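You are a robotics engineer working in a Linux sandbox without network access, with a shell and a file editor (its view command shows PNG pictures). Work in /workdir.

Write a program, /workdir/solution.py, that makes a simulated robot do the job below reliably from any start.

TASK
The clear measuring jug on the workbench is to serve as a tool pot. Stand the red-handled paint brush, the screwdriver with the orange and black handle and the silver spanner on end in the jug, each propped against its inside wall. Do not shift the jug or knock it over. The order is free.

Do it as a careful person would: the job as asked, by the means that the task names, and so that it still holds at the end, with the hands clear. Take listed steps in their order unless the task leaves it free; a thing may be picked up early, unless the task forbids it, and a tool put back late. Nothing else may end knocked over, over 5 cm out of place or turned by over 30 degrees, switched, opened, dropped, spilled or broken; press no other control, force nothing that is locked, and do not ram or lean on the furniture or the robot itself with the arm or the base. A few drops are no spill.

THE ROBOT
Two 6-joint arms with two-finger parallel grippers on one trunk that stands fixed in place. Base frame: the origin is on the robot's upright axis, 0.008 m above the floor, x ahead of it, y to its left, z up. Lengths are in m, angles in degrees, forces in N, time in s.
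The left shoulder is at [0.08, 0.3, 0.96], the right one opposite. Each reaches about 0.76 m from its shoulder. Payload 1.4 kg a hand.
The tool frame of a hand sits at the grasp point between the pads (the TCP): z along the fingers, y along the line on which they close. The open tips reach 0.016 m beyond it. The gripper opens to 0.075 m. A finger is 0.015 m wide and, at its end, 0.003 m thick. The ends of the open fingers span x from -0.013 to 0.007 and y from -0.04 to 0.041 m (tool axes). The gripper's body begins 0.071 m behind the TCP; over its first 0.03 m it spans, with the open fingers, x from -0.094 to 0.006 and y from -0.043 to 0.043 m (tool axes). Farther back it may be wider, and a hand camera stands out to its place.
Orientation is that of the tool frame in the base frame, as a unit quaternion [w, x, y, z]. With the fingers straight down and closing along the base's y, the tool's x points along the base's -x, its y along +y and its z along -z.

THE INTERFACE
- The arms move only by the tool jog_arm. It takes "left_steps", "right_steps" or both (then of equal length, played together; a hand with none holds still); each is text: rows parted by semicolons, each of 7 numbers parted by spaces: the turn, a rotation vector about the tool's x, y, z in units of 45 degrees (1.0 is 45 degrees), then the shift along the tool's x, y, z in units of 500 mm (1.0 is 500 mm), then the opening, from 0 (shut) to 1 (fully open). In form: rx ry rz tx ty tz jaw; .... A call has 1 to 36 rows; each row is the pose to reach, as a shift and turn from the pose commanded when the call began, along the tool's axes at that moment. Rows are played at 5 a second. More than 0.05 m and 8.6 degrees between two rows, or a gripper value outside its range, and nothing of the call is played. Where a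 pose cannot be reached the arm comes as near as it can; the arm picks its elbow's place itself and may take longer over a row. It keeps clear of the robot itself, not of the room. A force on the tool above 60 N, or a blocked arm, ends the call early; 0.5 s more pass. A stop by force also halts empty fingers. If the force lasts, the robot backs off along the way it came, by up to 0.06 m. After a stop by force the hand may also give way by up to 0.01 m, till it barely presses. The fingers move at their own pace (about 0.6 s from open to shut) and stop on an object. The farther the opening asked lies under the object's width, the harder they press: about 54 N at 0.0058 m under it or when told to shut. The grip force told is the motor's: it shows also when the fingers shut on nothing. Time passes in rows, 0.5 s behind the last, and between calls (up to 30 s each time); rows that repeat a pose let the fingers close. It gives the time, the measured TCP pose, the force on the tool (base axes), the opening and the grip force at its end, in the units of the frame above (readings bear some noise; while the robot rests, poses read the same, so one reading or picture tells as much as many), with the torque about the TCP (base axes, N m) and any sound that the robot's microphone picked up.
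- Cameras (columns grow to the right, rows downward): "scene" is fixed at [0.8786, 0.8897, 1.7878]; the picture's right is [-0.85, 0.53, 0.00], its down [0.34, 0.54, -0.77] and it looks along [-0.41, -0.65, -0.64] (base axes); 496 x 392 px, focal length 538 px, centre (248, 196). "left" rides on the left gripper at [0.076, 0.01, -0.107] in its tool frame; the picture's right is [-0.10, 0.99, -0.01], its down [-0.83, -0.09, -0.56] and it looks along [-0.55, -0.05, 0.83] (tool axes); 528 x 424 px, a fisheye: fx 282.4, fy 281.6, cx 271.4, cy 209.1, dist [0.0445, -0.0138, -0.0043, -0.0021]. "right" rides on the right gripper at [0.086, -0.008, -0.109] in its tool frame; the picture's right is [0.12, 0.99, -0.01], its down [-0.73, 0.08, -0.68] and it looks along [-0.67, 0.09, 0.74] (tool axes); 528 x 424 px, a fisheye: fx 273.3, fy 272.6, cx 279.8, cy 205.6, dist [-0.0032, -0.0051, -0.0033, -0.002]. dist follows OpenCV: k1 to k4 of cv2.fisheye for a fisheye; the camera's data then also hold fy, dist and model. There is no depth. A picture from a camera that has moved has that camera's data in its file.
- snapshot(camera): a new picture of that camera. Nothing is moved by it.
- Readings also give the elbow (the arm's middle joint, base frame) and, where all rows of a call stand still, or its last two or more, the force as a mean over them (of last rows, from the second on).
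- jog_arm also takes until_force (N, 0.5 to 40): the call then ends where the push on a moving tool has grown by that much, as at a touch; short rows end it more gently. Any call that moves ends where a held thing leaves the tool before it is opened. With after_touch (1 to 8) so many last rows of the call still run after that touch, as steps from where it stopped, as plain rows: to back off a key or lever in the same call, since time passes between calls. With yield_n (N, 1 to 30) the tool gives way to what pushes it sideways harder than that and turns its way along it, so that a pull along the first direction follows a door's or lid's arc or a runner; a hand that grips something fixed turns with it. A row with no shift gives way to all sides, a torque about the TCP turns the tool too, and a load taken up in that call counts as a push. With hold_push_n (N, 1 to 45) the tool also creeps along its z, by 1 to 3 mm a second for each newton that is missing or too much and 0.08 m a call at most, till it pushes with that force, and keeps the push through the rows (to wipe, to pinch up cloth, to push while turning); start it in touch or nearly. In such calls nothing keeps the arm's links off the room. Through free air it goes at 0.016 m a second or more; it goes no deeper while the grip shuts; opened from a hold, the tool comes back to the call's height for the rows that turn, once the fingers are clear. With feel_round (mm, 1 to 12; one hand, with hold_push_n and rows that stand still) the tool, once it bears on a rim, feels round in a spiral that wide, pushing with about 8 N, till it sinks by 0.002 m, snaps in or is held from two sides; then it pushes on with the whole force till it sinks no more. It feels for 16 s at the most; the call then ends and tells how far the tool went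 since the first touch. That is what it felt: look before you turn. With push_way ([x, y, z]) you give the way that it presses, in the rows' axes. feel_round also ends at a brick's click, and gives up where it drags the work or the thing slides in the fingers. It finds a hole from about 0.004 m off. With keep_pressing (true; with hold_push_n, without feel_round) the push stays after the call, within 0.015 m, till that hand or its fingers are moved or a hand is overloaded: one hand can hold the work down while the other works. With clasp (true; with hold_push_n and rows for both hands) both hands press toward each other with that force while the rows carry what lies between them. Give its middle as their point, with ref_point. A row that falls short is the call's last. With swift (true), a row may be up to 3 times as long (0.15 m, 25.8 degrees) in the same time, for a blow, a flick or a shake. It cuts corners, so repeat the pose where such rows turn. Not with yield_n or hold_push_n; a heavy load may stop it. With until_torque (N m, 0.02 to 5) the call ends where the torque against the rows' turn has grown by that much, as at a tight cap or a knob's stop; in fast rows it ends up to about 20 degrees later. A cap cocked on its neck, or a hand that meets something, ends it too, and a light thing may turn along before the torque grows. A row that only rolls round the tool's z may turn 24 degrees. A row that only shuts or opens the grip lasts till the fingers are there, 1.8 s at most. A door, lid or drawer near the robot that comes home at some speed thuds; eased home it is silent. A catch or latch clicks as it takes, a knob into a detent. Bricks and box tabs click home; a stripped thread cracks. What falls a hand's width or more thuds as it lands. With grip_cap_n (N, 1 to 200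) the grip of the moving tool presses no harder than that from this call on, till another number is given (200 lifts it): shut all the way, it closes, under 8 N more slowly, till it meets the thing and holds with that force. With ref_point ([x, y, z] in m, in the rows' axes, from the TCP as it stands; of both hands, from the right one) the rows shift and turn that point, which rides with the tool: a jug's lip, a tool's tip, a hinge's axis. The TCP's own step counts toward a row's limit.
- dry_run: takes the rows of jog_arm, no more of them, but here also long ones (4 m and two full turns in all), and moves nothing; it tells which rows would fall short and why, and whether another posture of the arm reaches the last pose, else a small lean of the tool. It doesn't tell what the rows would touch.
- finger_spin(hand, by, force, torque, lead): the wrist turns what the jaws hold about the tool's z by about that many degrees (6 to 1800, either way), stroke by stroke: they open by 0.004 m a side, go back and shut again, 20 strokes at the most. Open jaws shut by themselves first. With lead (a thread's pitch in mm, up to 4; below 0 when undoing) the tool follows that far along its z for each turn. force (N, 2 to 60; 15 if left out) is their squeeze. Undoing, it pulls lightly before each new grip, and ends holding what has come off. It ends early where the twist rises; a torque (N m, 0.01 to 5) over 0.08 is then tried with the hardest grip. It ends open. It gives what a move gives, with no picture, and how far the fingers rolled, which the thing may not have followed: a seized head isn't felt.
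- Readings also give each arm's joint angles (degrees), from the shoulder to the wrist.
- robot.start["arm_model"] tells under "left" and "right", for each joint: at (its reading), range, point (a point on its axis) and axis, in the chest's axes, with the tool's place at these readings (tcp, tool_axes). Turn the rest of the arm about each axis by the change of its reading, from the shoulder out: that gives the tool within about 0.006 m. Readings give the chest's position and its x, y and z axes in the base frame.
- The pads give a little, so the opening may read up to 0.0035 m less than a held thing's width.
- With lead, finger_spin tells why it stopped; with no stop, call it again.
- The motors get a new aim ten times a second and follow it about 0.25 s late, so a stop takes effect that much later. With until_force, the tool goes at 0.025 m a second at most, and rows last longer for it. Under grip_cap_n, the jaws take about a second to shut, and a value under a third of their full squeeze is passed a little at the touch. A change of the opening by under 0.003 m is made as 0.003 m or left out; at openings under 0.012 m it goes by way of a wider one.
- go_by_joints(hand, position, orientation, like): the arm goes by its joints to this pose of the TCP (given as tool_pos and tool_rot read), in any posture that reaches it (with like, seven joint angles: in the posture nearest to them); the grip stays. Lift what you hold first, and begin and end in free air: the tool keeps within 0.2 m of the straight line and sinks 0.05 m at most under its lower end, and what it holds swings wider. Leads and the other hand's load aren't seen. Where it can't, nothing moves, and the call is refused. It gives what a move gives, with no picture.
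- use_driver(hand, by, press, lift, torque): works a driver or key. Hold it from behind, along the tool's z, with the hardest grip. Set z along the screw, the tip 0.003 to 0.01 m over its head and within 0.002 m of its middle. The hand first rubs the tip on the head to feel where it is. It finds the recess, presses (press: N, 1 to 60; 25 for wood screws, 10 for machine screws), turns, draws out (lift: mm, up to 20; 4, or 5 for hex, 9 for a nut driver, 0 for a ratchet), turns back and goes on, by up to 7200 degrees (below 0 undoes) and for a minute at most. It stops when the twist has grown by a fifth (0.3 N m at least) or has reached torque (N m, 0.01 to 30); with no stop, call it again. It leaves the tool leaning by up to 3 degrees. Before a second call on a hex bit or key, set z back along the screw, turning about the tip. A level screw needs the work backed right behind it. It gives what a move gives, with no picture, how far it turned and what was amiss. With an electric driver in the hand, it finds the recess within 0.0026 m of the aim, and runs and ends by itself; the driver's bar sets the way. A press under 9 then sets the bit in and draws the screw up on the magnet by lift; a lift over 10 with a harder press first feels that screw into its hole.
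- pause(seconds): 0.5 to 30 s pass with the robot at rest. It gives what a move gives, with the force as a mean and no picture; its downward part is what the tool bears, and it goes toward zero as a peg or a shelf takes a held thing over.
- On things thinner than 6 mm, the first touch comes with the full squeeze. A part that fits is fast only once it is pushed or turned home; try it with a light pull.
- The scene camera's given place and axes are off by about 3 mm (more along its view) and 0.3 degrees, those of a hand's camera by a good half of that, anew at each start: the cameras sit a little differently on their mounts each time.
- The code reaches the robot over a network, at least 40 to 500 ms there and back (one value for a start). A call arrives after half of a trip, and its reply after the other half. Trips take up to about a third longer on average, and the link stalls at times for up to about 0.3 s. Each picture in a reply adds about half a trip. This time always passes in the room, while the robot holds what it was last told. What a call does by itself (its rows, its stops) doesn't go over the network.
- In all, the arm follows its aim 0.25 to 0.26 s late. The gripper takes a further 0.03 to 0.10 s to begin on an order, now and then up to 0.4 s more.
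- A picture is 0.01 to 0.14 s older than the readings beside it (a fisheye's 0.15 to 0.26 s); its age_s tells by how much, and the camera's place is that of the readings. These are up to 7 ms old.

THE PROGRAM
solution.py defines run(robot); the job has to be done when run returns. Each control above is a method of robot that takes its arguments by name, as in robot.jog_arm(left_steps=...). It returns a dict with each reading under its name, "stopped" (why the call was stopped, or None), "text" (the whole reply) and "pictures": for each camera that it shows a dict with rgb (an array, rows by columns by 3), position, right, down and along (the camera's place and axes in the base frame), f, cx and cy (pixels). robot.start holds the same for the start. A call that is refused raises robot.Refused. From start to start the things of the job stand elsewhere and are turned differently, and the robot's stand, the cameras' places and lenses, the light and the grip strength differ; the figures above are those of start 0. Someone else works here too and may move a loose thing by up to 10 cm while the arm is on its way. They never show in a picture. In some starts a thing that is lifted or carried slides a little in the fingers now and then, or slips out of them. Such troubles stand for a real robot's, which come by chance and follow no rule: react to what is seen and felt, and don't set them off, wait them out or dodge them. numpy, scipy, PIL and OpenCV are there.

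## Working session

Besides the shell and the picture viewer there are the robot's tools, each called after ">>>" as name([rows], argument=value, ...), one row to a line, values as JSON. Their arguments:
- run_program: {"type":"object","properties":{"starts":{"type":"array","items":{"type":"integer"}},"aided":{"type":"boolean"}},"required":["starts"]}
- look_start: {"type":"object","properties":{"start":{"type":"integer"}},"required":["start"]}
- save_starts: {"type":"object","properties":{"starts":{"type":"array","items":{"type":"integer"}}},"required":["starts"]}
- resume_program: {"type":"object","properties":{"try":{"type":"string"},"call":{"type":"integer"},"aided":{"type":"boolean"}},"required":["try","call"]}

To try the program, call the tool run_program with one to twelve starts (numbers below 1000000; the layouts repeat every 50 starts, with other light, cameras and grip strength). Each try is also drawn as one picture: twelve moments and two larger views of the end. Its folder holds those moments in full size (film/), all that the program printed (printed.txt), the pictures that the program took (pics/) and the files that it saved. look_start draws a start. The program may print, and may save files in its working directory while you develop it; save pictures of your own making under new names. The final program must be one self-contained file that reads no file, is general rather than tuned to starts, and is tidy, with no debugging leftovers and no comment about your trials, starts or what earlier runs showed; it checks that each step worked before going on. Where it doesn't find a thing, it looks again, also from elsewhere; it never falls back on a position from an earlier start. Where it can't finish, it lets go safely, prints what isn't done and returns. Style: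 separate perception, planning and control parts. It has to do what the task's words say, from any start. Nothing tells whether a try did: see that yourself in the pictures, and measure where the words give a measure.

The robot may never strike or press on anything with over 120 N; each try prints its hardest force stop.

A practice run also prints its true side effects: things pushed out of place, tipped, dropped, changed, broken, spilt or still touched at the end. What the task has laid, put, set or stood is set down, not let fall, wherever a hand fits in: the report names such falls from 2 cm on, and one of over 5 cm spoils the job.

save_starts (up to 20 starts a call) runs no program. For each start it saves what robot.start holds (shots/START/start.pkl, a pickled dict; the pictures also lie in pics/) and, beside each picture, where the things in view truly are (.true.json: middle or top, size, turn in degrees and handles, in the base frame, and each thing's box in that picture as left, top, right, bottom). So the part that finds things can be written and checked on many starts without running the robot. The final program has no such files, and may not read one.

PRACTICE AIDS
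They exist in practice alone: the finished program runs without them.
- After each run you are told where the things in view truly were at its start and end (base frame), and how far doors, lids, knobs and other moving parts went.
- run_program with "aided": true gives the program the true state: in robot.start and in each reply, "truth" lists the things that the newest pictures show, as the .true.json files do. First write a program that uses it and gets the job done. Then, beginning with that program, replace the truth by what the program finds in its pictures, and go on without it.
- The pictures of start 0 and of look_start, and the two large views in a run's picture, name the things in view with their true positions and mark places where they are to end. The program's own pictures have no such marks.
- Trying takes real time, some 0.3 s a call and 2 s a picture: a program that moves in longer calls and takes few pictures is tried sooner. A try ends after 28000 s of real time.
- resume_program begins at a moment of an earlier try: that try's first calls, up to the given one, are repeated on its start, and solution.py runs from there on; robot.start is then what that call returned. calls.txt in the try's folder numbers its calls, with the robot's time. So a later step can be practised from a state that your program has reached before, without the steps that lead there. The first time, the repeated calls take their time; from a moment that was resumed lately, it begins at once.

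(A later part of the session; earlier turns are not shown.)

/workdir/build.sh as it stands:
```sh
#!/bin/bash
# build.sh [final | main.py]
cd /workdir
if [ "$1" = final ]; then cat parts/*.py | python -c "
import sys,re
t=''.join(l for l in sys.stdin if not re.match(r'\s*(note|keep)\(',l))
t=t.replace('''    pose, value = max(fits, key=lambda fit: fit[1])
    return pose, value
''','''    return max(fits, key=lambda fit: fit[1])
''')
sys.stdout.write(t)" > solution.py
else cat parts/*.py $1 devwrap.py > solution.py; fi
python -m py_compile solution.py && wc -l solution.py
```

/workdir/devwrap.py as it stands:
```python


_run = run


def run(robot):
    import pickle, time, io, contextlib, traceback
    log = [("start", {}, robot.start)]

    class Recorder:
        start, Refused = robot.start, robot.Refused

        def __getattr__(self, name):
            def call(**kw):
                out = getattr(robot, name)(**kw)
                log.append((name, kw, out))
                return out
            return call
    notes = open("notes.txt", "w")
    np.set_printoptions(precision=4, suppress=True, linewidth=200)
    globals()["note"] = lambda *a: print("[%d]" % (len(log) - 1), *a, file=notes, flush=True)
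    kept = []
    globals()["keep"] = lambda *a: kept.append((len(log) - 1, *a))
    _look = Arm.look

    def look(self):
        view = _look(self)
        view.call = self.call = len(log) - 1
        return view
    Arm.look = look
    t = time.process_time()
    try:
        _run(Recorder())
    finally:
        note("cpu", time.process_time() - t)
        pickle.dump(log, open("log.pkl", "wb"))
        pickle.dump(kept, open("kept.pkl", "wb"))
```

View /workdir/pics/a.png

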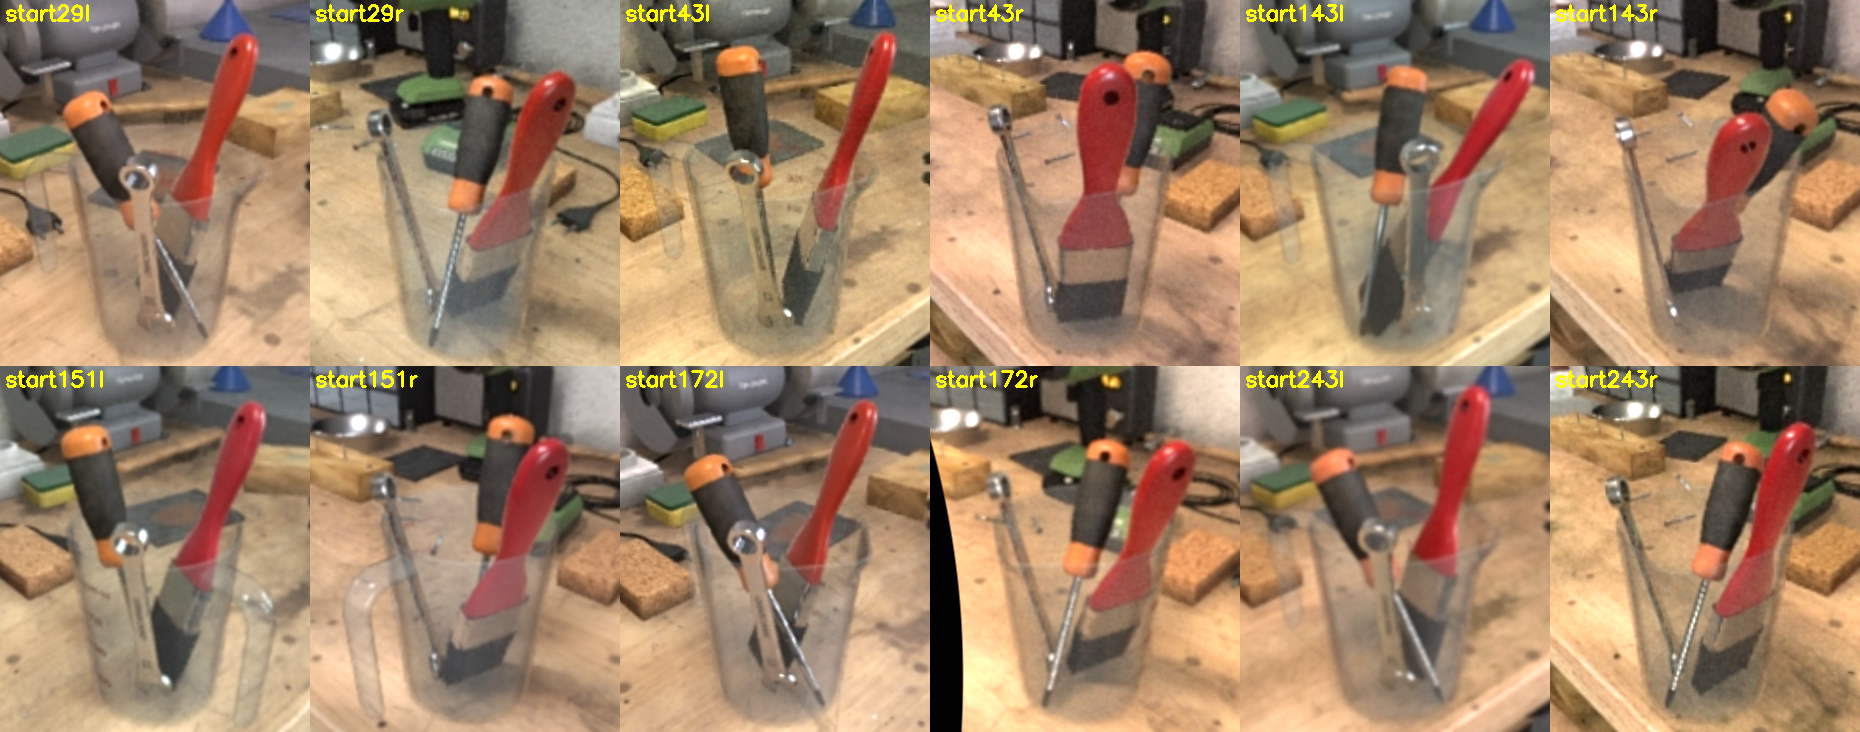

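```bash
cd /workdir && rm -rf parts_v7 && cp -r parts parts_v7 && ./build.sh final && cp solution.py final_v7.py; grep -nE '\.call\b|note\(|keep\(|truth|open\(|pickle|DEBUG' solution.py; awk 'length>120{print FILENAME": "FNR": "length}' solution.py; diff final_v6.py solution.py | head -120
```

```text
1701 solution.py
880c880
< Shift = namedtuple("Shift", "grip opening goal")  # lay the tool down elsewhere
---
> Shift = namedtuple("Shift", "grip opening goal release")  # lay the tool down elsewhere; release: the hand's pose there
932a933
>     NOD = 1.5  # how far a tool tips toward the shoulder as the jug's floor takes weight off the soft wrist
999c1000,1019
<         """A grasp at the waist, and a place to lay the tool where it can then be taken by its head."""
---
>         """A shift to a place where the tool can then be taken by its head."""
>         outward = azimuth_of(self.scene.lying[tool].p - self.pivot)
>         return self._plan_shift(tool, (outward - 85.0, outward + 85.0),
>                                 lambda goal, tilt, squint: 1.5 * self.take_cost(tool, goal, tilt, squint))
> 
>     def plan_gather(self, tool):
>         """A shift that only brings the tool nearer, to be turned in a further step."""
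>         pose = self.scene.lying[tool]
> 
>         def remoteness(goal, *_):
>             before, after = (np.linalg.norm((each.p - self.pivot)[..., :2], axis=-1) for each in (pose, goal))
>             return lack(before - after - 0.02, 0.03) + 0.3 * ramp(after, 0.48, 0.65)
> 
>         return self._plan_shift(tool, [azimuth_of(pose.R[:, 0])], remoteness)
> 
>     def _plan_shift(self, tool, headings, sequel):
>         """A grasp at the waist and a place to lay the tool; sequel rates that place with a next grasp's angles.
> 
>         To reach farther, the hand may set the tool down rolled a little onto its edge.
>         """
1005,1006c1025,1028
<             return (grip_pose(tool, np.clip(x[..., 7], *tool.waist), x[..., 0], x[..., 1], flip),
<                     tool.lying(x[..., 2], x[..., 3], x[..., 4], self.scene.bench.height))
---
>             grip, rolled = (grip_pose(tool, np.clip(x[..., 7], *tool.waist), x[..., 0], squint, flip)
>                             for squint in (x[..., 1], x[..., 1] + x[..., 8]))
>             goal = tool.lying(x[..., 2], x[..., 3], x[..., 4], self.scene.bench.height)
>             return Shift(grip, opening, goal, goal @ rolled)
1009,1012c1031,1034
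<             grip, goal = unpack(x, flip)
<             return (self.grip_cost(pose @ grip, opening, tool) + self.hand_cost(goal @ grip, opening, tool)
<                     + self.bed_cost(tool, goal) + 1.5 * self.take_cost(tool, goal, x[:, 5], x[:, 6])
<                     + 0.2 * (x[:, 0] / 45.0) ** 4 + 0.1 * (x[:, 1] / tool.squint) ** 4
---
>             grip, _, goal, release = unpack(x, flip)
>             return (self.grip_cost(pose @ grip, opening, tool) + self.hand_cost(release, opening, tool)
>                     + self.bed_cost(tool, goal) + sequel(goal, x[:, 5], x[:, 6])
>                     + 0.2 * (x[:, 0] / 45.0) ** 4 + 0.1 * (x[:, 1] / tool.squint) ** 4 + 0.15 * (x[:, 8] / 25.0) ** 2
1015c1037,1038
<         plans = []
---
>         plans, place = [], (self.pivot + 0.47 * level(outward))[:2]
>         spread = [15.0, 5.0, 0.04, 0.05, 20.0, 6.0, 4.0, 0.025, 12.0]
1018,1022c1041,1044
<                 for heading in (outward - 85.0, outward + 85.0):
<                     start = [15.0, 0.0, *(self.pivot + 0.47 * level(outward))[:2], heading, 12.0, 0.0, tool.balance]
<                     x, value = climb(lambda x: -cost(x, flip), start, [15, 5, 0.04, 0.05, 20, 6, 4, 0.025], 12, 120)
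<                     grip, goal = unpack(x, flip)
<                     plans.append((-value, Shift(grip, opening, goal)))
---
>                 for heading in headings:
>                     starts = [[tilt, 0.0, *place, heading, 12.0, 0.0, tool.balance, 0.0] for tilt in (-30.0, 0.0, 30.0)]
>                     x, value = climb(lambda x: -cost(x, flip), starts, spread, 20, 120)
>                     plans.append((-value, unpack(x, flip)))
1067,1068c1089,1090
<         x = climb(lambda x: -cost(x), starts, [0.05, 0.06, 20.0])[0]
<         return Shift(grip, opening, tool.lying(*x, self.scene.bench.height))
---
>         goal = tool.lying(*climb(lambda x: -cost(x), starts, [0.05, 0.06, 20.0])[0], self.scene.bench.height)
>         return Shift(grip, opening, goal, goal @ grip)
1101a1124,1126
>             if tool.toe:  # on one toe, a little skew already lets a tool run along the rim
>                 wrists = (hands[:, -1] @ self.kinematics.tool.inverse()).apply(self.kinematics.wrist)
>                 skew += self.NOD * np.sin(np.radians(x[:, 6] - azimuth_of(wrists - self.pivot)))
1475c1500
<                                        (Planner.plan_rake, 0.8, 2.0)):
---
>                                        (Planner.plan_gather, 0.6, 1.5), (Planner.plan_rake, 0.8, 2.0)):
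1538,1541c1563,1566
<         (tool, seat), goal = self.loads[arm], plan.goal @ plan.grip
<         droop = max(plan.goal.p[2] - tool.foot_at(goal @ seat)[2], 0.0)
<         self.travel(arm, self.planners[arm].above(goal, Planner.HOVER + droop))
<         self.lower(arm, goal)
---
>         tool, seat = self.loads[arm]
>         droop = max(plan.goal.p[2] - tool.foot_at(plan.release @ seat)[2], 0.0)
>         self.travel(arm, self.planners[arm].above(plan.release, Planner.HOVER + droop))
>         self.lower(arm, plan.release)
```

>>> run_program(starts=[45,46,47,48,49])

```text
start 45: the program ran to its end; ended at 394 s after 263 calls; force stops 0; side effects: none; picture: runs/029_start45/film.png
truly, at the start (base frame, m): paint brush middle [0.5, -0.283, 0.862], turned -62.0 degrees; measuring jug middle [0.512, 0.002, 0.926], turned 91.0 degrees; cross screwdriver middle [0.406, -0.277, 0.869], turned -90.0 degrees; spanner middle [0.433, 0.183, 0.857], turned -52.0 degrees; thick screw middle [0.621, 0.243, 0.857], turned -10.0 degrees; thick screw middle [0.643, 0.28, 0.857], turned -24.0 degrees; thick screw middle [0.673, 0.332, 0.857], turned -105.0 degrees; middle workbench drawer middle [0.657, 0.246, 0.714], slid to 0.0 (shut 0.0, open 0.515); right started screw middle [0.686, 0.435, 0.91], slid to 0.0 (shut 0.0, open 0.022); driver chuck middle [0.691, 0.293, 1.044], turned to 0.0 degrees (shut 0.0, open 360.0); steel plate middle [0.647, -0.238, 0.858], turned -79.0 degrees; middle started screw middle [0.691, 0.504, 0.91], slid to 0.0 (shut 0.0, open 0.022); pine block middle [0.646, -0.442, 0.876], turned -100.0 degrees; bench battery charger middle [0.721, 0.122, 0.879], turned -86.0 degrees; right workbench drawer middle [0.624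, -0.216, 0.714], slid to 0.0 (shut 0.0, open 0.515); driver trigger middle [0.752, 0.264, 1.0], slid to -0.0 (shut 0.0, open 0.007)
truly, at the end (base frame, m): paint brush middle [0.497, -0.046, 0.962], turned 62.0 degrees; measuring jug middle [0.512, 0.002, 0.926], turned 91.0 degrees; cross screwdriver middle [0.539, -0.01, 0.958], turned -168.0 degrees; spanner middle [0.494, 0.026, 0.943], turned -75.0 degrees; steel plate middle [0.647, -0.238, 0.858], turned -79.0 degrees; bench charger plug middle [0.665, -0.084, 0.861], turned -62.0 degrees; sanding block middle [0.675, 0.01, 0.869], turned -3.0 degrees; thick screw middle [0.621, 0.243, 0.857], turned -10.0 degrees; driver chuck middle [0.691, 0.293, 1.044], turned to 0.0 degrees (shut 0.0, open 360.0); pine block middle [0.646, -0.442, 0.876], turned -100.0 degrees; thick screw middle [0.643, 0.28, 0.857], turned -24.0 degrees; bench battery charger middle [0.721, 0.122, 0.879], turned -86.0 degrees
truly, parts that move: middle workbench drawer slides from 0 (shut) to 515 (open) mm: 0 at the start, 0 to 0 on the way, 0 at the end; right started screw slides from 0 (shut) to 22 (open) mm: 0 at the start, 0 to 0 on the way, 0 at the end; driver chuck turns from 0 (shut) to 360 (open) degrees: 0 at the start, 0 to 0 on the way, 0 at the end; middle started screw slides from 0 (shut) to 22 (open) mm: 0 at the start, 0 to 0 on the way, 0 at the end; right workbench drawer slides from 0 (shut) to 515 (open) mm: 0 at the start, 0 to 0 on the way, 0 at the end; driver trigger slides from 0 (shut) to 7 (open) mm: -0 at the start, -0 to -0 on the way, -0 at the end; left started screw slides from 0 (shut) to 22 (open) mm: 0 at the start, 0 to 0 on the way, 0 at the end; driver pack gauge button slides from 0 (shut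) to 2 (open) mm: -0 at the start, -0 to -0 on the way, -0 at the end
All three tools stand in the jug

start 46: the program ran to its end; ended at 274 s after 186 calls; force stops 0; side effects: none; picture: runs/029_start46/film.png
truly, at the start (base frame, m): paint brush middle [0.698, 0.016, 0.872], turned -90.0 degrees; measuring jug middle [0.588, 0.204, 0.937], turned -99.0 degrees; cross screwdriver middle [0.54, -0.129, 0.879], turned 93.0 degrees; spanner middle [0.59, 0.386, 0.868], turned -171.0 degrees; pine block middle [0.749, -0.214, 0.886], turned -119.0 degrees; thick screw middle [0.746, 0.477, 0.867], turned -20.0 degrees; thick screw middle [0.777, 0.419, 0.867], turned 27.0 degrees; sanding block middle [0.816, 0.221, 0.879], turned -2.0 degrees; thick screw middle [0.732, 0.562, 0.867], turned -71.0 degrees
truly, at the end (base frame, m): paint brush middle [0.698, 0.016, 0.872], turned -90.0 degrees; measuring jug middle [0.588, 0.204, 0.937], turned -98.0 degrees; cross screwdriver middle [0.588, 0.211, 0.956], turned 73.0 degrees; spanner middle [0.559, 0.243, 0.953], turned -52.0 degrees; steel plate middle [0.819, -0.03, 0.868], turned -97.0 degrees; sanding block middle [0.816, 0.221, 0.879], turned -2.0 degrees; thick screw middle [0.746, 0.477, 0.867], turned -20.0 degrees; thick screw middle [0.777, 0.419, 0.867], turned 27.0 degrees; pine block middle [0.749, -0.214, 0.886], turned -119.0 degrees; bench charger plug middle [0.866, 0.128, 0.871], turned -94.0 degrees
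truly, parts that move: driver chuck turns from 0 (shut) to 360 (open) degrees: 0 at the start, 0 to 0 on the way, 0 at the end; driver trigger slides from 0 (shut) to 7 (open) mm: -0 at the start, -0 to -0 on the way, -0 at the end; right workbench drawer slides from 0 (shut) to 515 (open) mm: 0 at the start, 0 to 0 on the way, 0 at the end; driver pack gauge button slides from 0 (shut) to 2 (open) mm: -0 at the start, -0 to -0 on the way, -0 at the end; middle workbench drawer slides from 0 (shut) to 515 (open) mm: 0 at the start, 0 to 0 on the way, 0 at the end; right started screw slides from 0 (shut) to 22 (open) mm: 0 at the start, 0 to 0 on the way, 0 at the end; middle started screw slides from 0 (shut) to 22 (open) mm: 0 at the start, 0 to 0 on the way, 0 at the end; left started screw slides from 0 (shut) to 22 (open) mm: 0 at the start, 0 to 0 on the way, 0 at the end
paint brush: no hand can get at it
paint brush: no hand can get at it
paint brush: no hand can get at it
paint brush: no hand can get at it
paint brush: no hand can get at it
paint brush: no hand can get at it
paint brush: no hand can get at it
paint brush: no hand can get at it
paint brush: no hand can get at it
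Not standing in the jug: paint brush

start 47: the program ran to its end; ended at 302 s after 200 calls; force stops 0; side effects: none; picture: runs/029_start47/film.png
truly, at the start (base frame, m): paint brush middle [0.58, -0.237, 0.878], turned -76.0 degrees; measuring jug middle [0.525, 0.043, 0.942], turned -78.0 degrees; cross screwdriver middle [0.463, -0.301, 0.885], turned 109.0 degrees; spanner middle [0.463, 0.242, 0.873], turned -152.0 degrees; thick screw middle [0.572, 0.364, 0.872], turned -78.0 degrees; thick screw middle [0.592, 0.283, 0.872], turned 52.0 degrees; thick screw middle [0.628, 0.357, 0.872], turned -19.0 degrees; middle workbench drawer middle [0.639, 0.292, 0.729], slid to 0.0 (shut 0.0, open 0.515); right started screw middle [0.634, 0.483, 0.926], slid to 0.0 (shut 0.0, open 0.022); middle started screw middle [0.626, 0.553, 0.926], slid to 0.0 (shut 0.0, open 0.022); driver chuck middle [0.675, 0.362, 1.059], turned to 0.0 degrees (shut 0.0, open 360.0); pine block middle [0.717, -0.345, 0.891], turned -86.0 degrees; bench battery charger middle [0.725, 0.182, 0.894], turned -76.0 degrees; right workbench drawer middle [0.691, -0.168, 0.729], slid to 0.0 (shut 0.0, open 0.515); steel plate middle [0.718, -0.143, 0.873], turned -96.0 degrees; driver battery pack middle [0.752, 0.322, 0.889], turned 63.0 degrees
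truly, at the end (base frame, m): paint brush middle [0.519, 0.015, 0.981], turned 85.0 degrees; measuring jug middle [0.524, 0.042, 0.942], turned -77.0 degrees; cross screwdriver middle [0.523, 0.061, 0.963], turned -167.0 degrees; spanner middle [0.493, 0.085, 0.958], turned -56.0 degrees; thick screw middle [0.592, 0.283, 0.872], turned 52.0 degrees; steel plate middle [0.718, -0.143, 0.873], turned -96.0 degrees; thick screw middle [0.572, 0.364, 0.872], turned -78.0 degrees; sanding block middle [0.701, 0.063, 0.884], turned 6.0 degrees; driver chuck middle [0.675, 0.362, 1.059], turned to 0.0 degrees (shut 0.0, open 360.0); bench charger plug middle [0.741, -0.035, 0.876], turned -81.0 degrees; thick screw middle [0.628, 0.357, 0.872], turned -19.0 degrees; bench battery charger middle [0.725, 0.182, 0.894], turned -76.0 degrees; driver trigger middle [0.735, 0.33, 1.015], slid to -0.0 (shut 0.0, open 0.007); pine block middle [0.717, -0.345, 0.891], turned -86.0 degrees
truly, parts that move: middle workbench drawer slides from 0 (shut) to 515 (open) mm: 0 at the start, 0 to 0 on the way, 0 at the end; right started screw slides from 0 (shut) to 22 (open) mm: 0 at the start, 0 to 0 on the way, 0 at the end; middle started screw slides from 0 (shut) to 22 (open) mm: 0 at the start, 0 to 0 on the way, 0 at the end; driver chuck turns from 0 (shut) to 360 (open) degrees: 0 at the start, 0 to 0 on the way, 0 at the end; right workbench drawer slides from 0 (shut) to 515 (open) mm: 0 at the start, 0 to 0 on the way, 0 at the end; driver trigger slides from 0 (shut) to 7 (open) mm: -0 at the start, -0 to -0 on the way, -0 at the end; left started screw slides from 0 (shut) to 22 (open) mm: 0 at the start, 0 to 0 on the way, 0 at the end; driver pack gauge button slides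 from 0 (shut) to 2 (open) mm: -0 at the start, -0 to -0 on the way, -0 at the end
All three tools stand in the jug

start 48: the program ran to its end; ended at 366 s after 220 calls; force stops 0; side effects: none; picture: runs/029_start48/film.png
truly, at the start (base frame, m): paint brush middle [0.539, -0.286, 0.871], turned -92.0 degrees; measuring jug middle [0.474, -0.009, 0.935], turned -37.0 degrees; cross screwdriver middle [0.422, -0.221, 0.878], turned -68.0 degrees; spanner middle [0.522, 0.139, 0.866], turned 8.0 degrees; thick screw middle [0.635, 0.222, 0.865], turned -16.0 degrees; thick screw middle [0.645, 0.275, 0.865], turned -42.0 degrees; thick screw middle [0.664, 0.143, 0.865], turned 51.0 degrees; right started screw middle [0.722, 0.397, 0.919], slid to 0.0 (shut 0.0, open 0.022); pine block middle [0.612, -0.476, 0.884], turned -113.0 degrees; middle workbench drawer middle [0.686, 0.21, 0.722], slid to 0.0 (shut 0.0, open 0.515); middle started screw middle [0.73, 0.467, 0.919], slid to 0.0 (shut 0.0, open 0.022); driver trigger middle [0.779, 0.226, 1.008], slid to -0.0 (shut 0.0, open 0.007); driver battery pack middle [0.798, 0.23, 0.882], turned 100.0 degrees; bench battery charger middle [0.745, 0.083, 0.887], turned -88.0 degrees; left started screw middle [0.738, 0.536, 0.919], slid to 0.0 (shut 0.0, open 0.022); cordless driver middle [0.801, 0.23, 0.992], turned 100.0 degrees
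truly, at the end (base frame, m): paint brush middle [0.454, -0.042, 0.973], turned 76.0 degrees; measuring jug middle [0.473, -0.01, 0.935], turned -37.0 degrees; cross screwdriver middle [0.462, 0.008, 0.957], turned -158.0 degrees; spanner middle [0.445, 0.019, 0.946], turned -55.0 degrees; steel plate middle [0.656, -0.238, 0.866], turned -95.0 degrees; sanding block middle [0.695, -0.027, 0.877], turned -6.0 degrees; thick screw middle [0.635, 0.222, 0.865], turned -16.0 degrees; thick screw middle [0.664, 0.143, 0.865], turned 51.0 degrees; bench charger plug middle [0.735, -0.08, 0.869], turned -88.0 degrees
truly, parts that move: right started screw slides from 0 (shut) to 22 (open) mm: 0 at the start, 0 to 0 on the way, 0 at the end; middle workbench drawer slides from 0 (shut) to 515 (open) mm: 0 at the start, 0 to 0 on the way, 0 at the end; middle started screw slides from 0 (shut) to 22 (open) mm: 0 at the start, 0 to 0 on the way, 0 at the end; driver trigger slides from 0 (shut) to 7 (open) mm: -0 at the start, -0 to -0 on the way, -0 at the end; left started screw slides from 0 (shut) to 22 (open) mm: 0 at the start, 0 to 0 on the way, 0 at the end; right workbench drawer slides from 0 (shut) to 515 (open) mm: 0 at the start, 0 to 0 on the way, 0 at the end; driver chuck turns from 0 (shut) to 360 (open) degrees: 0 at the start, 0 to 0 on the way, 0 at the end; driver pack gauge button slides from 0 (shut) to 2 (open) mm: -0 at the start, -0 to -0 on the way, -0 at the end
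All three tools stand in the jug

start 49: the program ran to its end; ended at 438 s after 326 calls; force stops 0; side effects: none; picture: runs/029_start49/film.png
truly, at the start (base frame, m): paint brush middle [0.481, -0.216, 0.864], turned 74.0 degrees; measuring jug middle [0.46, -0.032, 0.928], turned -4.0 degrees; cross screwdriver middle [0.385, -0.392, 0.871], turned 172.0 degrees; spanner middle [0.517, 0.145, 0.859], turned 94.0 degrees; thick screw middle [0.548, 0.3, 0.858], turned -113.0 degrees; steel plate middle [0.601, -0.251, 0.859], turned -113.0 degrees; pine block middle [0.552, -0.46, 0.877], turned -105.0 degrees; thick screw middle [0.614, 0.215, 0.858], turned -47.0 degrees; thick screw middle [0.592, 0.163, 0.858], turned 38.0 degrees; right workbench drawer middle [0.581, -0.253, 0.715], slid to -0.0 (shut 0.0, open 0.515); right started screw middle [0.639, 0.398, 0.912], slid to 0.0 (shut 0.0, open 0.022); middle workbench drawer middle [0.611, 0.209, 0.715], slid to 0.0 (shut 0.0, open 0.515); middle started screw middle [0.643, 0.467, 0.912], slid to 0.0 (shut 0.0, open 0.022); bench charger plug middle [0.649, -0.109, 0.862], turned -94.0 degrees; wire brush middle [0.715, -0.386, 0.875], turned -101.0 degrees; left started screw middle [0.648, 0.537, 0.912], slid to 0.0 (shut 0.0, open 0.022)
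truly, at the end (base frame, m): paint brush middle [0.432, -0.068, 0.966], turned 68.0 degrees; measuring jug middle [0.46, -0.032, 0.928], turned -4.0 degrees; cross screwdriver middle [0.477, -0.021, 0.957], turned -171.0 degrees; spanner middle [0.426, 0.004, 0.944], turned -76.0 degrees; steel plate middle [0.601, -0.251, 0.859], turned -113.0 degrees; bench charger plug middle [0.649, -0.109, 0.862], turned -94.0 degrees; sanding block middle [0.631, -0.028, 0.87], turned -4.0 degrees; pine block middle [0.552, -0.46, 0.877], turned -105.0 degrees; thick screw middle [0.592, 0.163, 0.858], turned 38.0 degrees; thick screw middle [0.548, 0.3, 0.858], turned -113.0 degrees; thick screw middle [0.614, 0.215, 0.858], turned -47.0 degrees
truly, parts that move: right workbench drawer slides from 0 (shut) to 515 (open) mm: -0 at the start, -0 to -0 on the way, -0 at the end; right started screw slides from 0 (shut) to 22 (open) mm: 0 at the start, 0 to 0 on the way, 0 at the end; middle workbench drawer slides from 0 (shut) to 515 (open) mm: 0 at the start, 0 to 0 on the way, 0 at the end; middle started screw slides from 0 (shut) to 22 (open) mm: 0 at the start, 0 to 0 on the way, 0 at the end; left started screw slides from 0 (shut) to 22 (open) mm: 0 at the start, 0 to 0 on the way, 0 at the end; driver chuck turns from 0 (shut) to 360 (open) degrees: 0 at the start, 0 to 0 on the way, 0 at the end; driver trigger slides from 0 (shut) to 7 (open) mm: -0 at the start, -0 to -0 on the way, -0 at the end; driver pack gauge button slides from 0 (shut) to 2 (open) mm: -0 at the start, -0 to -0 on the way, -0 at the end
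screwdriver: the right arm was stopped (stopped in row 7 (right hand): the held thing left the tool; the commanded pose is now the measured one)
spanner: the left arm was stopped (stopped in row 8 (left hand): the held thing left the tool; the commanded pose is now the measured one)
All three tools stand in the jug
```

View /workdir/runs/029_start46/film.png

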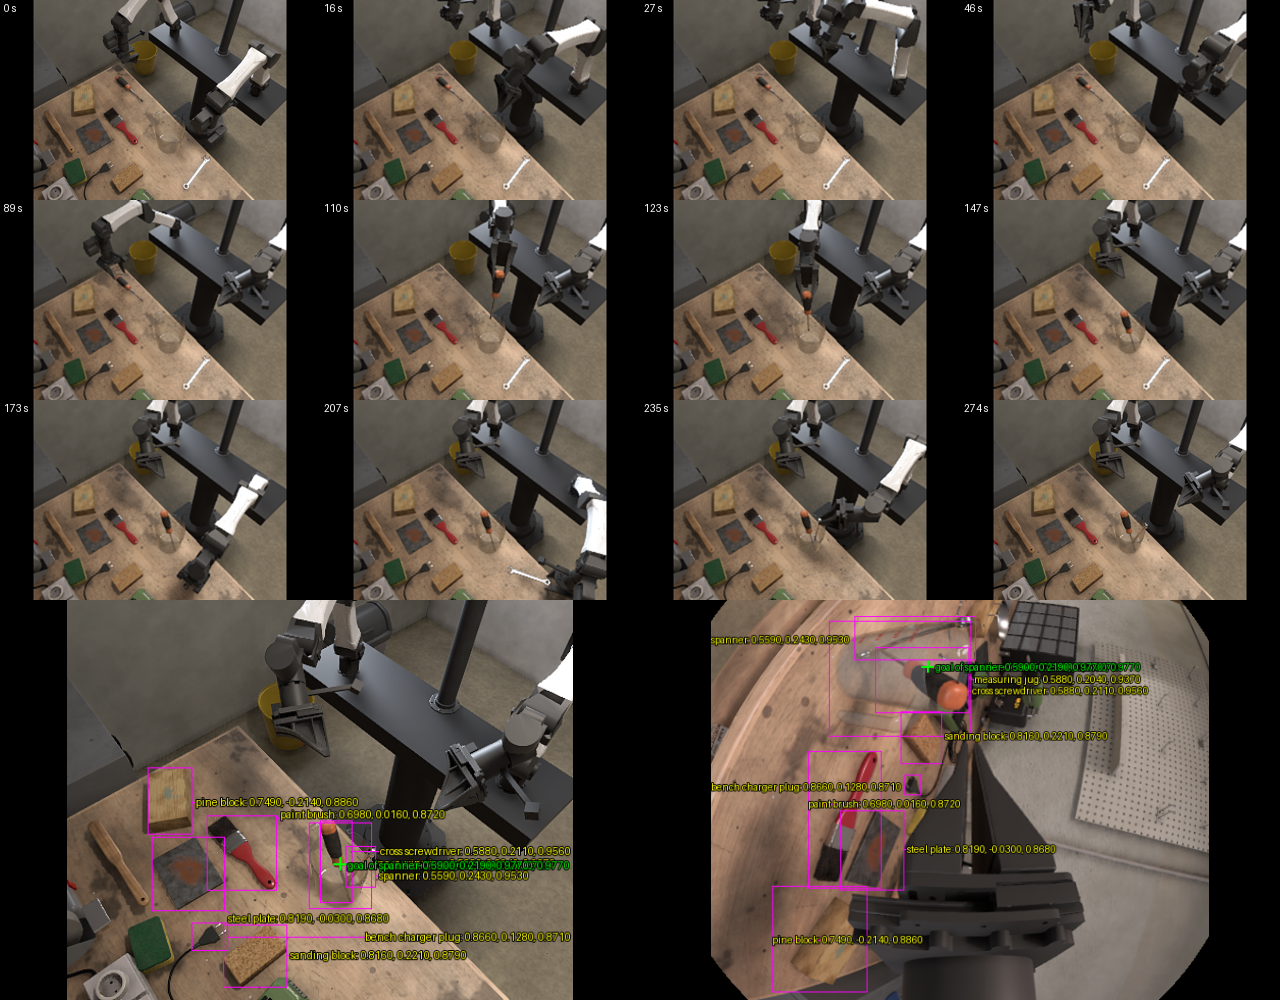

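```bash
cd /workdir && ./build.sh && cat mkresume.sh resume.py
```

```text
1761 solution.py
#!/bin/bash
# mkresume.sh 017_start29 : dev build that can be resumed from that try
python -c "
import pickle;pickle.dump(pickle.load(open('runs/$1/log.pkl','rb'))[0][2],open('first.pkl','wb'))"
python - <<'P'
import base64,pickle,zlib
s=pickle.load(open('first.pkl','rb'))
for p in s['pictures'].values(): p['rgb']=None
b=base64.b64encode(zlib.compress(pickle.dumps(s)))
open('resume.py','w').write('''

_init = Arm.__init__
def _resumed(self, robot, side):
    import pickle, types, base64, zlib
    _init(self, types.SimpleNamespace(start=pickle.loads(zlib.decompress(base64.b64decode(%r)))), side)
    self.robot = robot
    self._read(robot.start)
    self.aim, self.jaw = self.reading, self.opening
Arm.__init__ = _resumed
'''%b)
P
./build.sh resume.py


_init = Arm.__init__
def _resumed(self, robot, side):
    import pickle, types, base64, zlib
    _init(self, types.SimpleNamespace(start=pickle.loads(zlib.decompress(base64.b64decode(b'eJzNWAt0FNUZTmBDIBAeEXlJ7QqenCgkZJNskkXxRgMMGImgTaBiWDe7N5ldNjvr7mwetEh8gZxOD0cZrVYUQSyglNZqRRQz4Q0BqZAUwSIkiBJMIlottlZr73NmNm972nM6J2czc+9/7//d7/v/+6q1PLn3mhjyLFdTlPiwLAWD0KMWKhYZVsvqojcHxMTI3go43Zqelp7gh2WyU5YkvzMohadbF6enZTpyMqaiusx0G/mfm2u3l5jsQpJM7NLTbVOtqey/LS2dfWQyW/wnhdyQ2uKOcvBPFquukCpggHVkxxW8NxszKA95g84qr0cWCdAcu81UznrWB+CTvAHZ6gqU+yEeBOonc6o1Izstm/Q81erIxAXZ5D3XgZEgkwzmCfpLpSqCxObIyWVDJ2OyOeyOkoSQt1zsyhHtgnGVm5tljzLsSpKdkcQ4orZRJDlwJUGs92VmKZO0zaC/3KAblkwVJppoaSeeOE05Bk1ZU612R1quiSYdrJknBxu+g9KUXZLgFmFYtiKCvLJXCrDB49Ez9R3ZWFpq5aom7hdzQshPyVQWKbbOBby0pERFQYxCVxVi2KMkRgWwWqKmCOD00p3KAynXC6Bx9pkS92NlAmgvtoxbK++CZnMkETWfXzrvxBdbvxU0/gI+p50Lmoga+R74hrfjcpF2HIIAPikjD3L8DH5+DZWhphinTrbSKgE8sqxF2D76Z4LGXqAyolO8qwJ4zVHf1vHNTHMVdWwMfFSXwCeOtMZM8gh505lHHWfewrtZVSEvKfYfRc+7gnaYIzelBAV+eMFDW9cObUFkzsq9nHVygwC+nCQOaXpyHFSGR2cGI18M/d66bx0CEnd38tjddYh8zOo/L0bbd2VfZsTo7AOd/eHR2UIbth+l2MFHbMSgmTaEyjBz9lDr599c0PbotW8KQOVuVM7/yM6pZBJgZOdsMimQ1DWnqC9Dgtfoi0mCn1JR8ubRoDFJwFqh4DGlG9Oguum7L9+YjWwmvffxfbeuxhqQF0RNdN5R+wnZ59sm5qeaQvSznZM3rqvC+hoZiG2JOSdcN+cvMDrOO9tFV3exg1CJk0MRxCeyw2uRJeBCuasMDbowY6WhSFhUlUFupFGIafrR9tFYFUH707mbPPdM3CaAtgObLz/3h1SoWMLeZczqaMrf9qy59wYBvDxx22Bb8iUBPE6DDioDa1xVqlC/kEmEZgu/rBbEKAllkoQjL+hcRvvAwYAiAoXRSByAL0MlXnQFPFRDiqWu8tDrjkWCdpCBAm20BLoiaDTiFCWxArrCkZA3UG71RcpVMZW0O0+UyRFAkE8nHST+K6A4jRgcuP7DaRPWo8So4zGJRoOHBEWbkJdXS6CLG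QUxYmY01M8JjtFQtDOIFzAPKVcEsIVmCtKZmXCIo9whKRy2ht0hWOUJeSthiMM8S8YyUtCOvPTR3V8fO42YYLIxmA2c3A0so8F6Nn4Es74opkeY7Q8nBX71y/kGzLMUlKDt47nHXXGY8eGgKxAwwLWQztpNUrdRlDqHszY01D+cZMrrh5DPO8/dRDh013NwsRwc5ucff0Evx06PWTVlgAGuhfQ7Frma+9YSO1huuOLghsqi172UcsgBXiwgcSmAJryu+FagVihKhxdbOMBXeKauRN6GzX0rGmCKzt5ADtD/i/wnHxxkAOzNOYmWewVwnCvzg5zP+O84P4XnpFkbf5jz+vza/jpPCHoD0Frql9xLO7OuncKhW1qIAgn/n9fIfe/lS8GOhBnBF99PEMBvKAjiu7jn1GrvwFPIddz32AqvB80F1ioptLQUBtyi1RNyVRnxeRH3ucRuTPXgInVoxNWHeBIoOCiAEzS5kQkbn0uJq5Aq0USjDAr7vR78YnFVe9n6re89NrFk0WdbZWAALQjG+jMkLEZkpxSEgU77kWa2snEVwzKEfmvQ75KhPgDEOJqGBG2vnhjRCbabZ+AunoG1dDojTC7oOfv5hM2cX0UWM2tYdoVk6OkUSvkEhQDO8ZjqwGqe+CsUy3RuRLH7VYYTBUWfXigujSbiKSY+wzKGYulRVM7JPjI/V3Ujqj5p6nO4LmoXyL0oiSDX9gC5k3bD6KRtdYsRIw1aiWSTBXDyEtkYoJWB7oUwb3FyJBTQMXQQVX4sgA/ISGaYoiku6K3km7BWGv6oRzK+UlOPPbKbV0nHwKFeTTktdckyDNUgxK5QuUHuJbaFAQd5ureTifsuHnBvkB26TwD1+55Fofh3fctMAu4nPQccGyKHMZqlbvcRR+JhiWmB+d9GXGIY7Snw/iBqGmvF8k06LoBXkzEtX3VZevWc+x3bg/Bljszf3HV30xiPHqgMDnrdKBTQePDWKy6MtlmQvA7W94rKmECkIliT5nRLIZhWEfHLXlco5KpRlWHOEHRLgTDavrllda2qxBFLVYkPeKjJWrSrelTNjy1VV6l3qSkFsQUDH1XFF5Q4j1wThLjJgLJcdfVjtHagEnuzWlhYePv36CE/BTGyWro6f9ziV7X252/+AhzZMOuNL79r1XY3kBegomoljiSsKq4XN2Jv4iazr22o9S557ThLcSt4fskNR0YevAC4EKS1xSNVBXppLE7yVy976QzYFZc0Ghxo1g5X1q2fMO2iRl27/FKgvJfWl5Jtg7dNPKtJSQ/XN2xoAZ+ATefqhn9CW8eWqUJebRPBogxwV6MvKYZ/1aAvkeYOclMOnWF04FDIZqtGGRgqL1ULI3zo0YL1jObrQc6n77i6CYxclv3KLQsbtYa9t/3We/ZyP2l84siKOdry57QXJ+/8dtVXl8HjI3A3m0G/aBx/ftHYHcdbgfWE5Iw/VqPtWbl5YUPGBdA/GivvvyaxOfUC+Kyt3jH59leYkq2ERvGAkBc8ZCYxuMVMoo8uvijS8Ffwbfpl8XjD3Q3WQj1a35o7bMCUVU+BIddgX0ENgR6/4IPFWmr+xLbz2fcw+SskD/SjeC/zhkVYg04tulINOHnf+1hsQCpZ8Gm53yKhKDvzx0eaAI35JrDF/u5Nhcf7KxKO9OGpe8CK0zNqFm25DOZ/Oy78ftJGrV8i/Si3fKZX+hRoy/HbTg0PdUJ9Sz9FGjsHO2sBh+JnPFu0/m3tho7EuvRnPjVEmkkWCy7SeDJvM5G8K8lBl4vkoHV9iUQHuxHsX2OrSr1ujebKKEq/cWu+pl7BgQ77FOkoXb6wSBFliCtU4aS2eFq+gvUa4KJLn/Zncvjaiw7reH0MbjIf1ufjovvRYf1fdBU1DuvH2HyMZEMnf8iP0vWltawtfIHO6KS0mPdYUmuUdllgSCmf3VEPzd31UNytbVmeybaEY+De8FqPLyn0A/92fmji21dt0+enZr531VbSAXidH9Mas05ucF34OhphX9WH4ZTGva6rUHVe4aYtu4sEcMwOfo42GLT6TFbF/pO5K1H1ovPj4ZQmAey/OXtUluVTWn32HfwVh6r5nnDHyj3Jtc/NZa1zXt+YuW4Eqi56dkb8oQIBbPtm2+nWW26DkCzbfazcRPFqflju531GVHUfrfuoNu62dLv72LaatL6PXxlE7njaOeiKar5L4dsTZLiaPuhEILuDne8856w48sT0GwXttSRy7ILKEHLhZr7xMbamzutSq2xr9uueKQxealyEMjx0EBwlLzX4hRHxCMou3/WxMTHE1Miurldh99AjWt68i/iCZQ6KbR+7Gj1Od2fQl0z7+T9OLd80A6KeV1rveaU1InItD0o95FUP1YeZwlpj8tjd77yUhPIq7dV9GQ2LovNKa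0x8ZF7s9LUor8bd+Ex63fDovNIa+cl4B73PZa1JChag6qHNZ088dgzlFd2k9ppXIDqvsLvEjv80r3pt3Ve1HqjcTisyR2wRT6cqxNyodc2miPXlUQF5Tvlu47Fr3GSjprPDD6GUwifkMaugb6Yhunb5+7Q5rZuvFbSV195Z6Ty1Pdq1Xgq4HcfQJ7JIJJL2bzZlMB8=')))), side)
    self.robot = robot
    self._read(robot.start)
    self.aim, self.jaw = self.reading, self.opening
Arm.__init__ = _resumed
```

>>> run_program(starts=[46,48], aided=true)

```text
start 46: the program ran to its end; ended at 279 s after 186 calls; force stops 0; side effects: none; picture: runs/030_start46/film.png
truly, at the start (base frame, m): paint brush middle [0.698, 0.016, 0.872], turned -90.0 degrees; measuring jug middle [0.588, 0.204, 0.937], turned -99.0 degrees; cross screwdriver middle [0.54, -0.129, 0.879], turned 93.0 degrees; spanner middle [0.59, 0.386, 0.868], turned -171.0 degrees; pine block middle [0.749, -0.214, 0.886], turned -119.0 degrees; thick screw middle [0.746, 0.477, 0.867], turned -20.0 degrees; thick screw middle [0.777, 0.419, 0.867], turned 27.0 degrees; sanding block middle [0.816, 0.221, 0.879], turned -2.0 degrees; thick screw middle [0.732, 0.562, 0.867], turned -71.0 degrees
truly, at the end (base frame, m): paint brush middle [0.698, 0.016, 0.872], turned -90.0 degrees; measuring jug middle [0.588, 0.205, 0.937], turned -99.0 degrees; cross screwdriver middle [0.59, 0.211, 0.955], turned 109.0 degrees; spanner middle [0.556, 0.241, 0.953], turned -52.0 degrees; steel plate middle [0.819, -0.03, 0.868], turned -97.0 degrees; sanding block middle [0.816, 0.221, 0.879], turned -2.0 degrees; thick screw middle [0.746, 0.477, 0.867], turned -20.0 degrees; thick screw middle [0.777, 0.419, 0.867], turned 27.0 degrees; pine block middle [0.749, -0.214, 0.886], turned -119.0 degrees; bench charger plug middle [0.866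, 0.128, 0.871], turned -94.0 degrees
truly, parts that move: driver chuck turns from 0 (shut) to 360 (open) degrees: 0 at the start, 0 to 0 on the way, 0 at the end; driver trigger slides from 0 (shut) to 7 (open) mm: -0 at the start, -0 to -0 on the way, -0 at the end; right workbench drawer slides from 0 (shut) to 515 (open) mm: 0 at the start, 0 to 0 on the way, 0 at the end; bench grinder switch turns from -7 (shut) to 7 (open) degrees: -7 at the start, -7 to -7 on the way, -7 at the end; driver pack gauge button slides from 0 (shut) to 2 (open) mm: -0 at the start, -0 to -0 on the way, -0 at the end; middle workbench drawer slides from 0 (shut) to 515 (open) mm: 0 at the start, 0 to 0 on the way, 0 at the end; right started screw slides from 0 (shut) to 22 (open) mm: 0 at the start, 0 to 0 on the way, 0 at the end; middle started screw slides from 0 (shut) to 22 (open) mm: 0 at the start, 0 to 0 on the way, 0 at the end
paint brush: no hand can get at it
paint brush: no hand can get at it
paint brush: no hand can get at it
paint brush: no hand can get at it
paint brush: no hand can get at it
paint brush: no hand can get at it
paint brush: no hand can get at it
paint brush: no hand can get at it
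paint brush: no hand can get at it
Not standing in the jug: paint brush

start 48: the program ran to its end; ended at 405 s after 247 calls; force stops 0; side effects: none; picture: runs/030_start48/film.png
truly, at the start (base frame, m): paint brush middle [0.539, -0.286, 0.871], turned -92.0 degrees; measuring jug middle [0.474, -0.009, 0.935], turned -37.0 degrees; cross screwdriver middle [0.422, -0.221, 0.878], turned -68.0 degrees; spanner middle [0.522, 0.139, 0.866], turned 8.0 degrees; thick screw middle [0.635, 0.222, 0.865], turned -16.0 degrees; thick screw middle [0.645, 0.275, 0.865], turned -42.0 degrees; thick screw middle [0.664, 0.143, 0.865], turned 51.0 degrees; right started screw middle [0.722, 0.397, 0.919], slid to 0.0 (shut 0.0, open 0.022); pine block middle [0.612, -0.476, 0.884], turned -113.0 degrees; middle workbench drawer middle [0.686, 0.21, 0.722], slid to 0.0 (shut 0.0, open 0.515); middle started screw middle [0.73, 0.467, 0.919], slid to 0.0 (shut 0.0, open 0.022); driver trigger middle [0.779, 0.226, 1.008], slid to -0.0 (shut 0.0, open 0.007); driver battery pack middle [0.798, 0.23, 0.882], turned 100.0 degrees; bench battery charger middle [0.745, 0.083, 0.887], turned -88.0 degrees; left started screw middle [0.738, 0.536, 0.919], slid to 0.0 (shut 0.0, open 0.022); cordless driver middle [0.801, 0.23, 0.992], turned 100.0 degrees
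truly, at the end (base frame, m): paint brush middle [0.45, -0.039, 0.973], turned 73.0 degrees; measuring jug middle [0.474, -0.01, 0.935], turned -37.0 degrees; cross screwdriver middle [0.468, -0.005, 0.955], turned 178.0 degrees; spanner middle [0.449, 0.027, 0.948], turned -67.0 degrees; steel plate middle [0.656, -0.238, 0.866], turned -95.0 degrees; sanding block middle [0.695, -0.027, 0.877], turned -6.0 degrees; thick screw middle [0.635, 0.222, 0.865], turned -16.0 degrees; bench charger plug middle [0.735, -0.08, 0.869], turned -88.0 degrees; thick screw middle [0.664, 0.143, 0.865], turned 51.0 degrees
truly, parts that move: right started screw slides from 0 (shut) to 22 (open) mm: 0 at the start, 0 to 0 on the way, 0 at the end; middle workbench drawer slides from 0 (shut) to 515 (open) mm: 0 at the start, 0 to 0 on the way, 0 at the end; middle started screw slides from 0 (shut) to 22 (open) mm: 0 at the start, 0 to 0 on the way, 0 at the end; driver trigger slides from 0 (shut) to 7 (open) mm: -0 at the start, -0 to -0 on the way, -0 at the end; left started screw slides from 0 (shut) to 22 (open) mm: 0 at the start, 0 to 0 on the way, 0 at the end; right workbench drawer slides from 0 (shut) to 515 (open) mm: 0 at the start, 0 to 0 on the way, 0 at the end; driver chuck turns from 0 (shut) to 360 (open) degrees: 0 at the start, 0 to 0 on the way, 0 at the end; driver pack gauge button slides from 0 (shut) to 2 (open) mm: -0 at the start, -0 to -0 on the way, -0 at the end
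spanner: the left arm was stopped (stopped in row 10 (left hand): the held thing left the tool; the commanded pose is now the measured one)
All three tools stand in the jug
```

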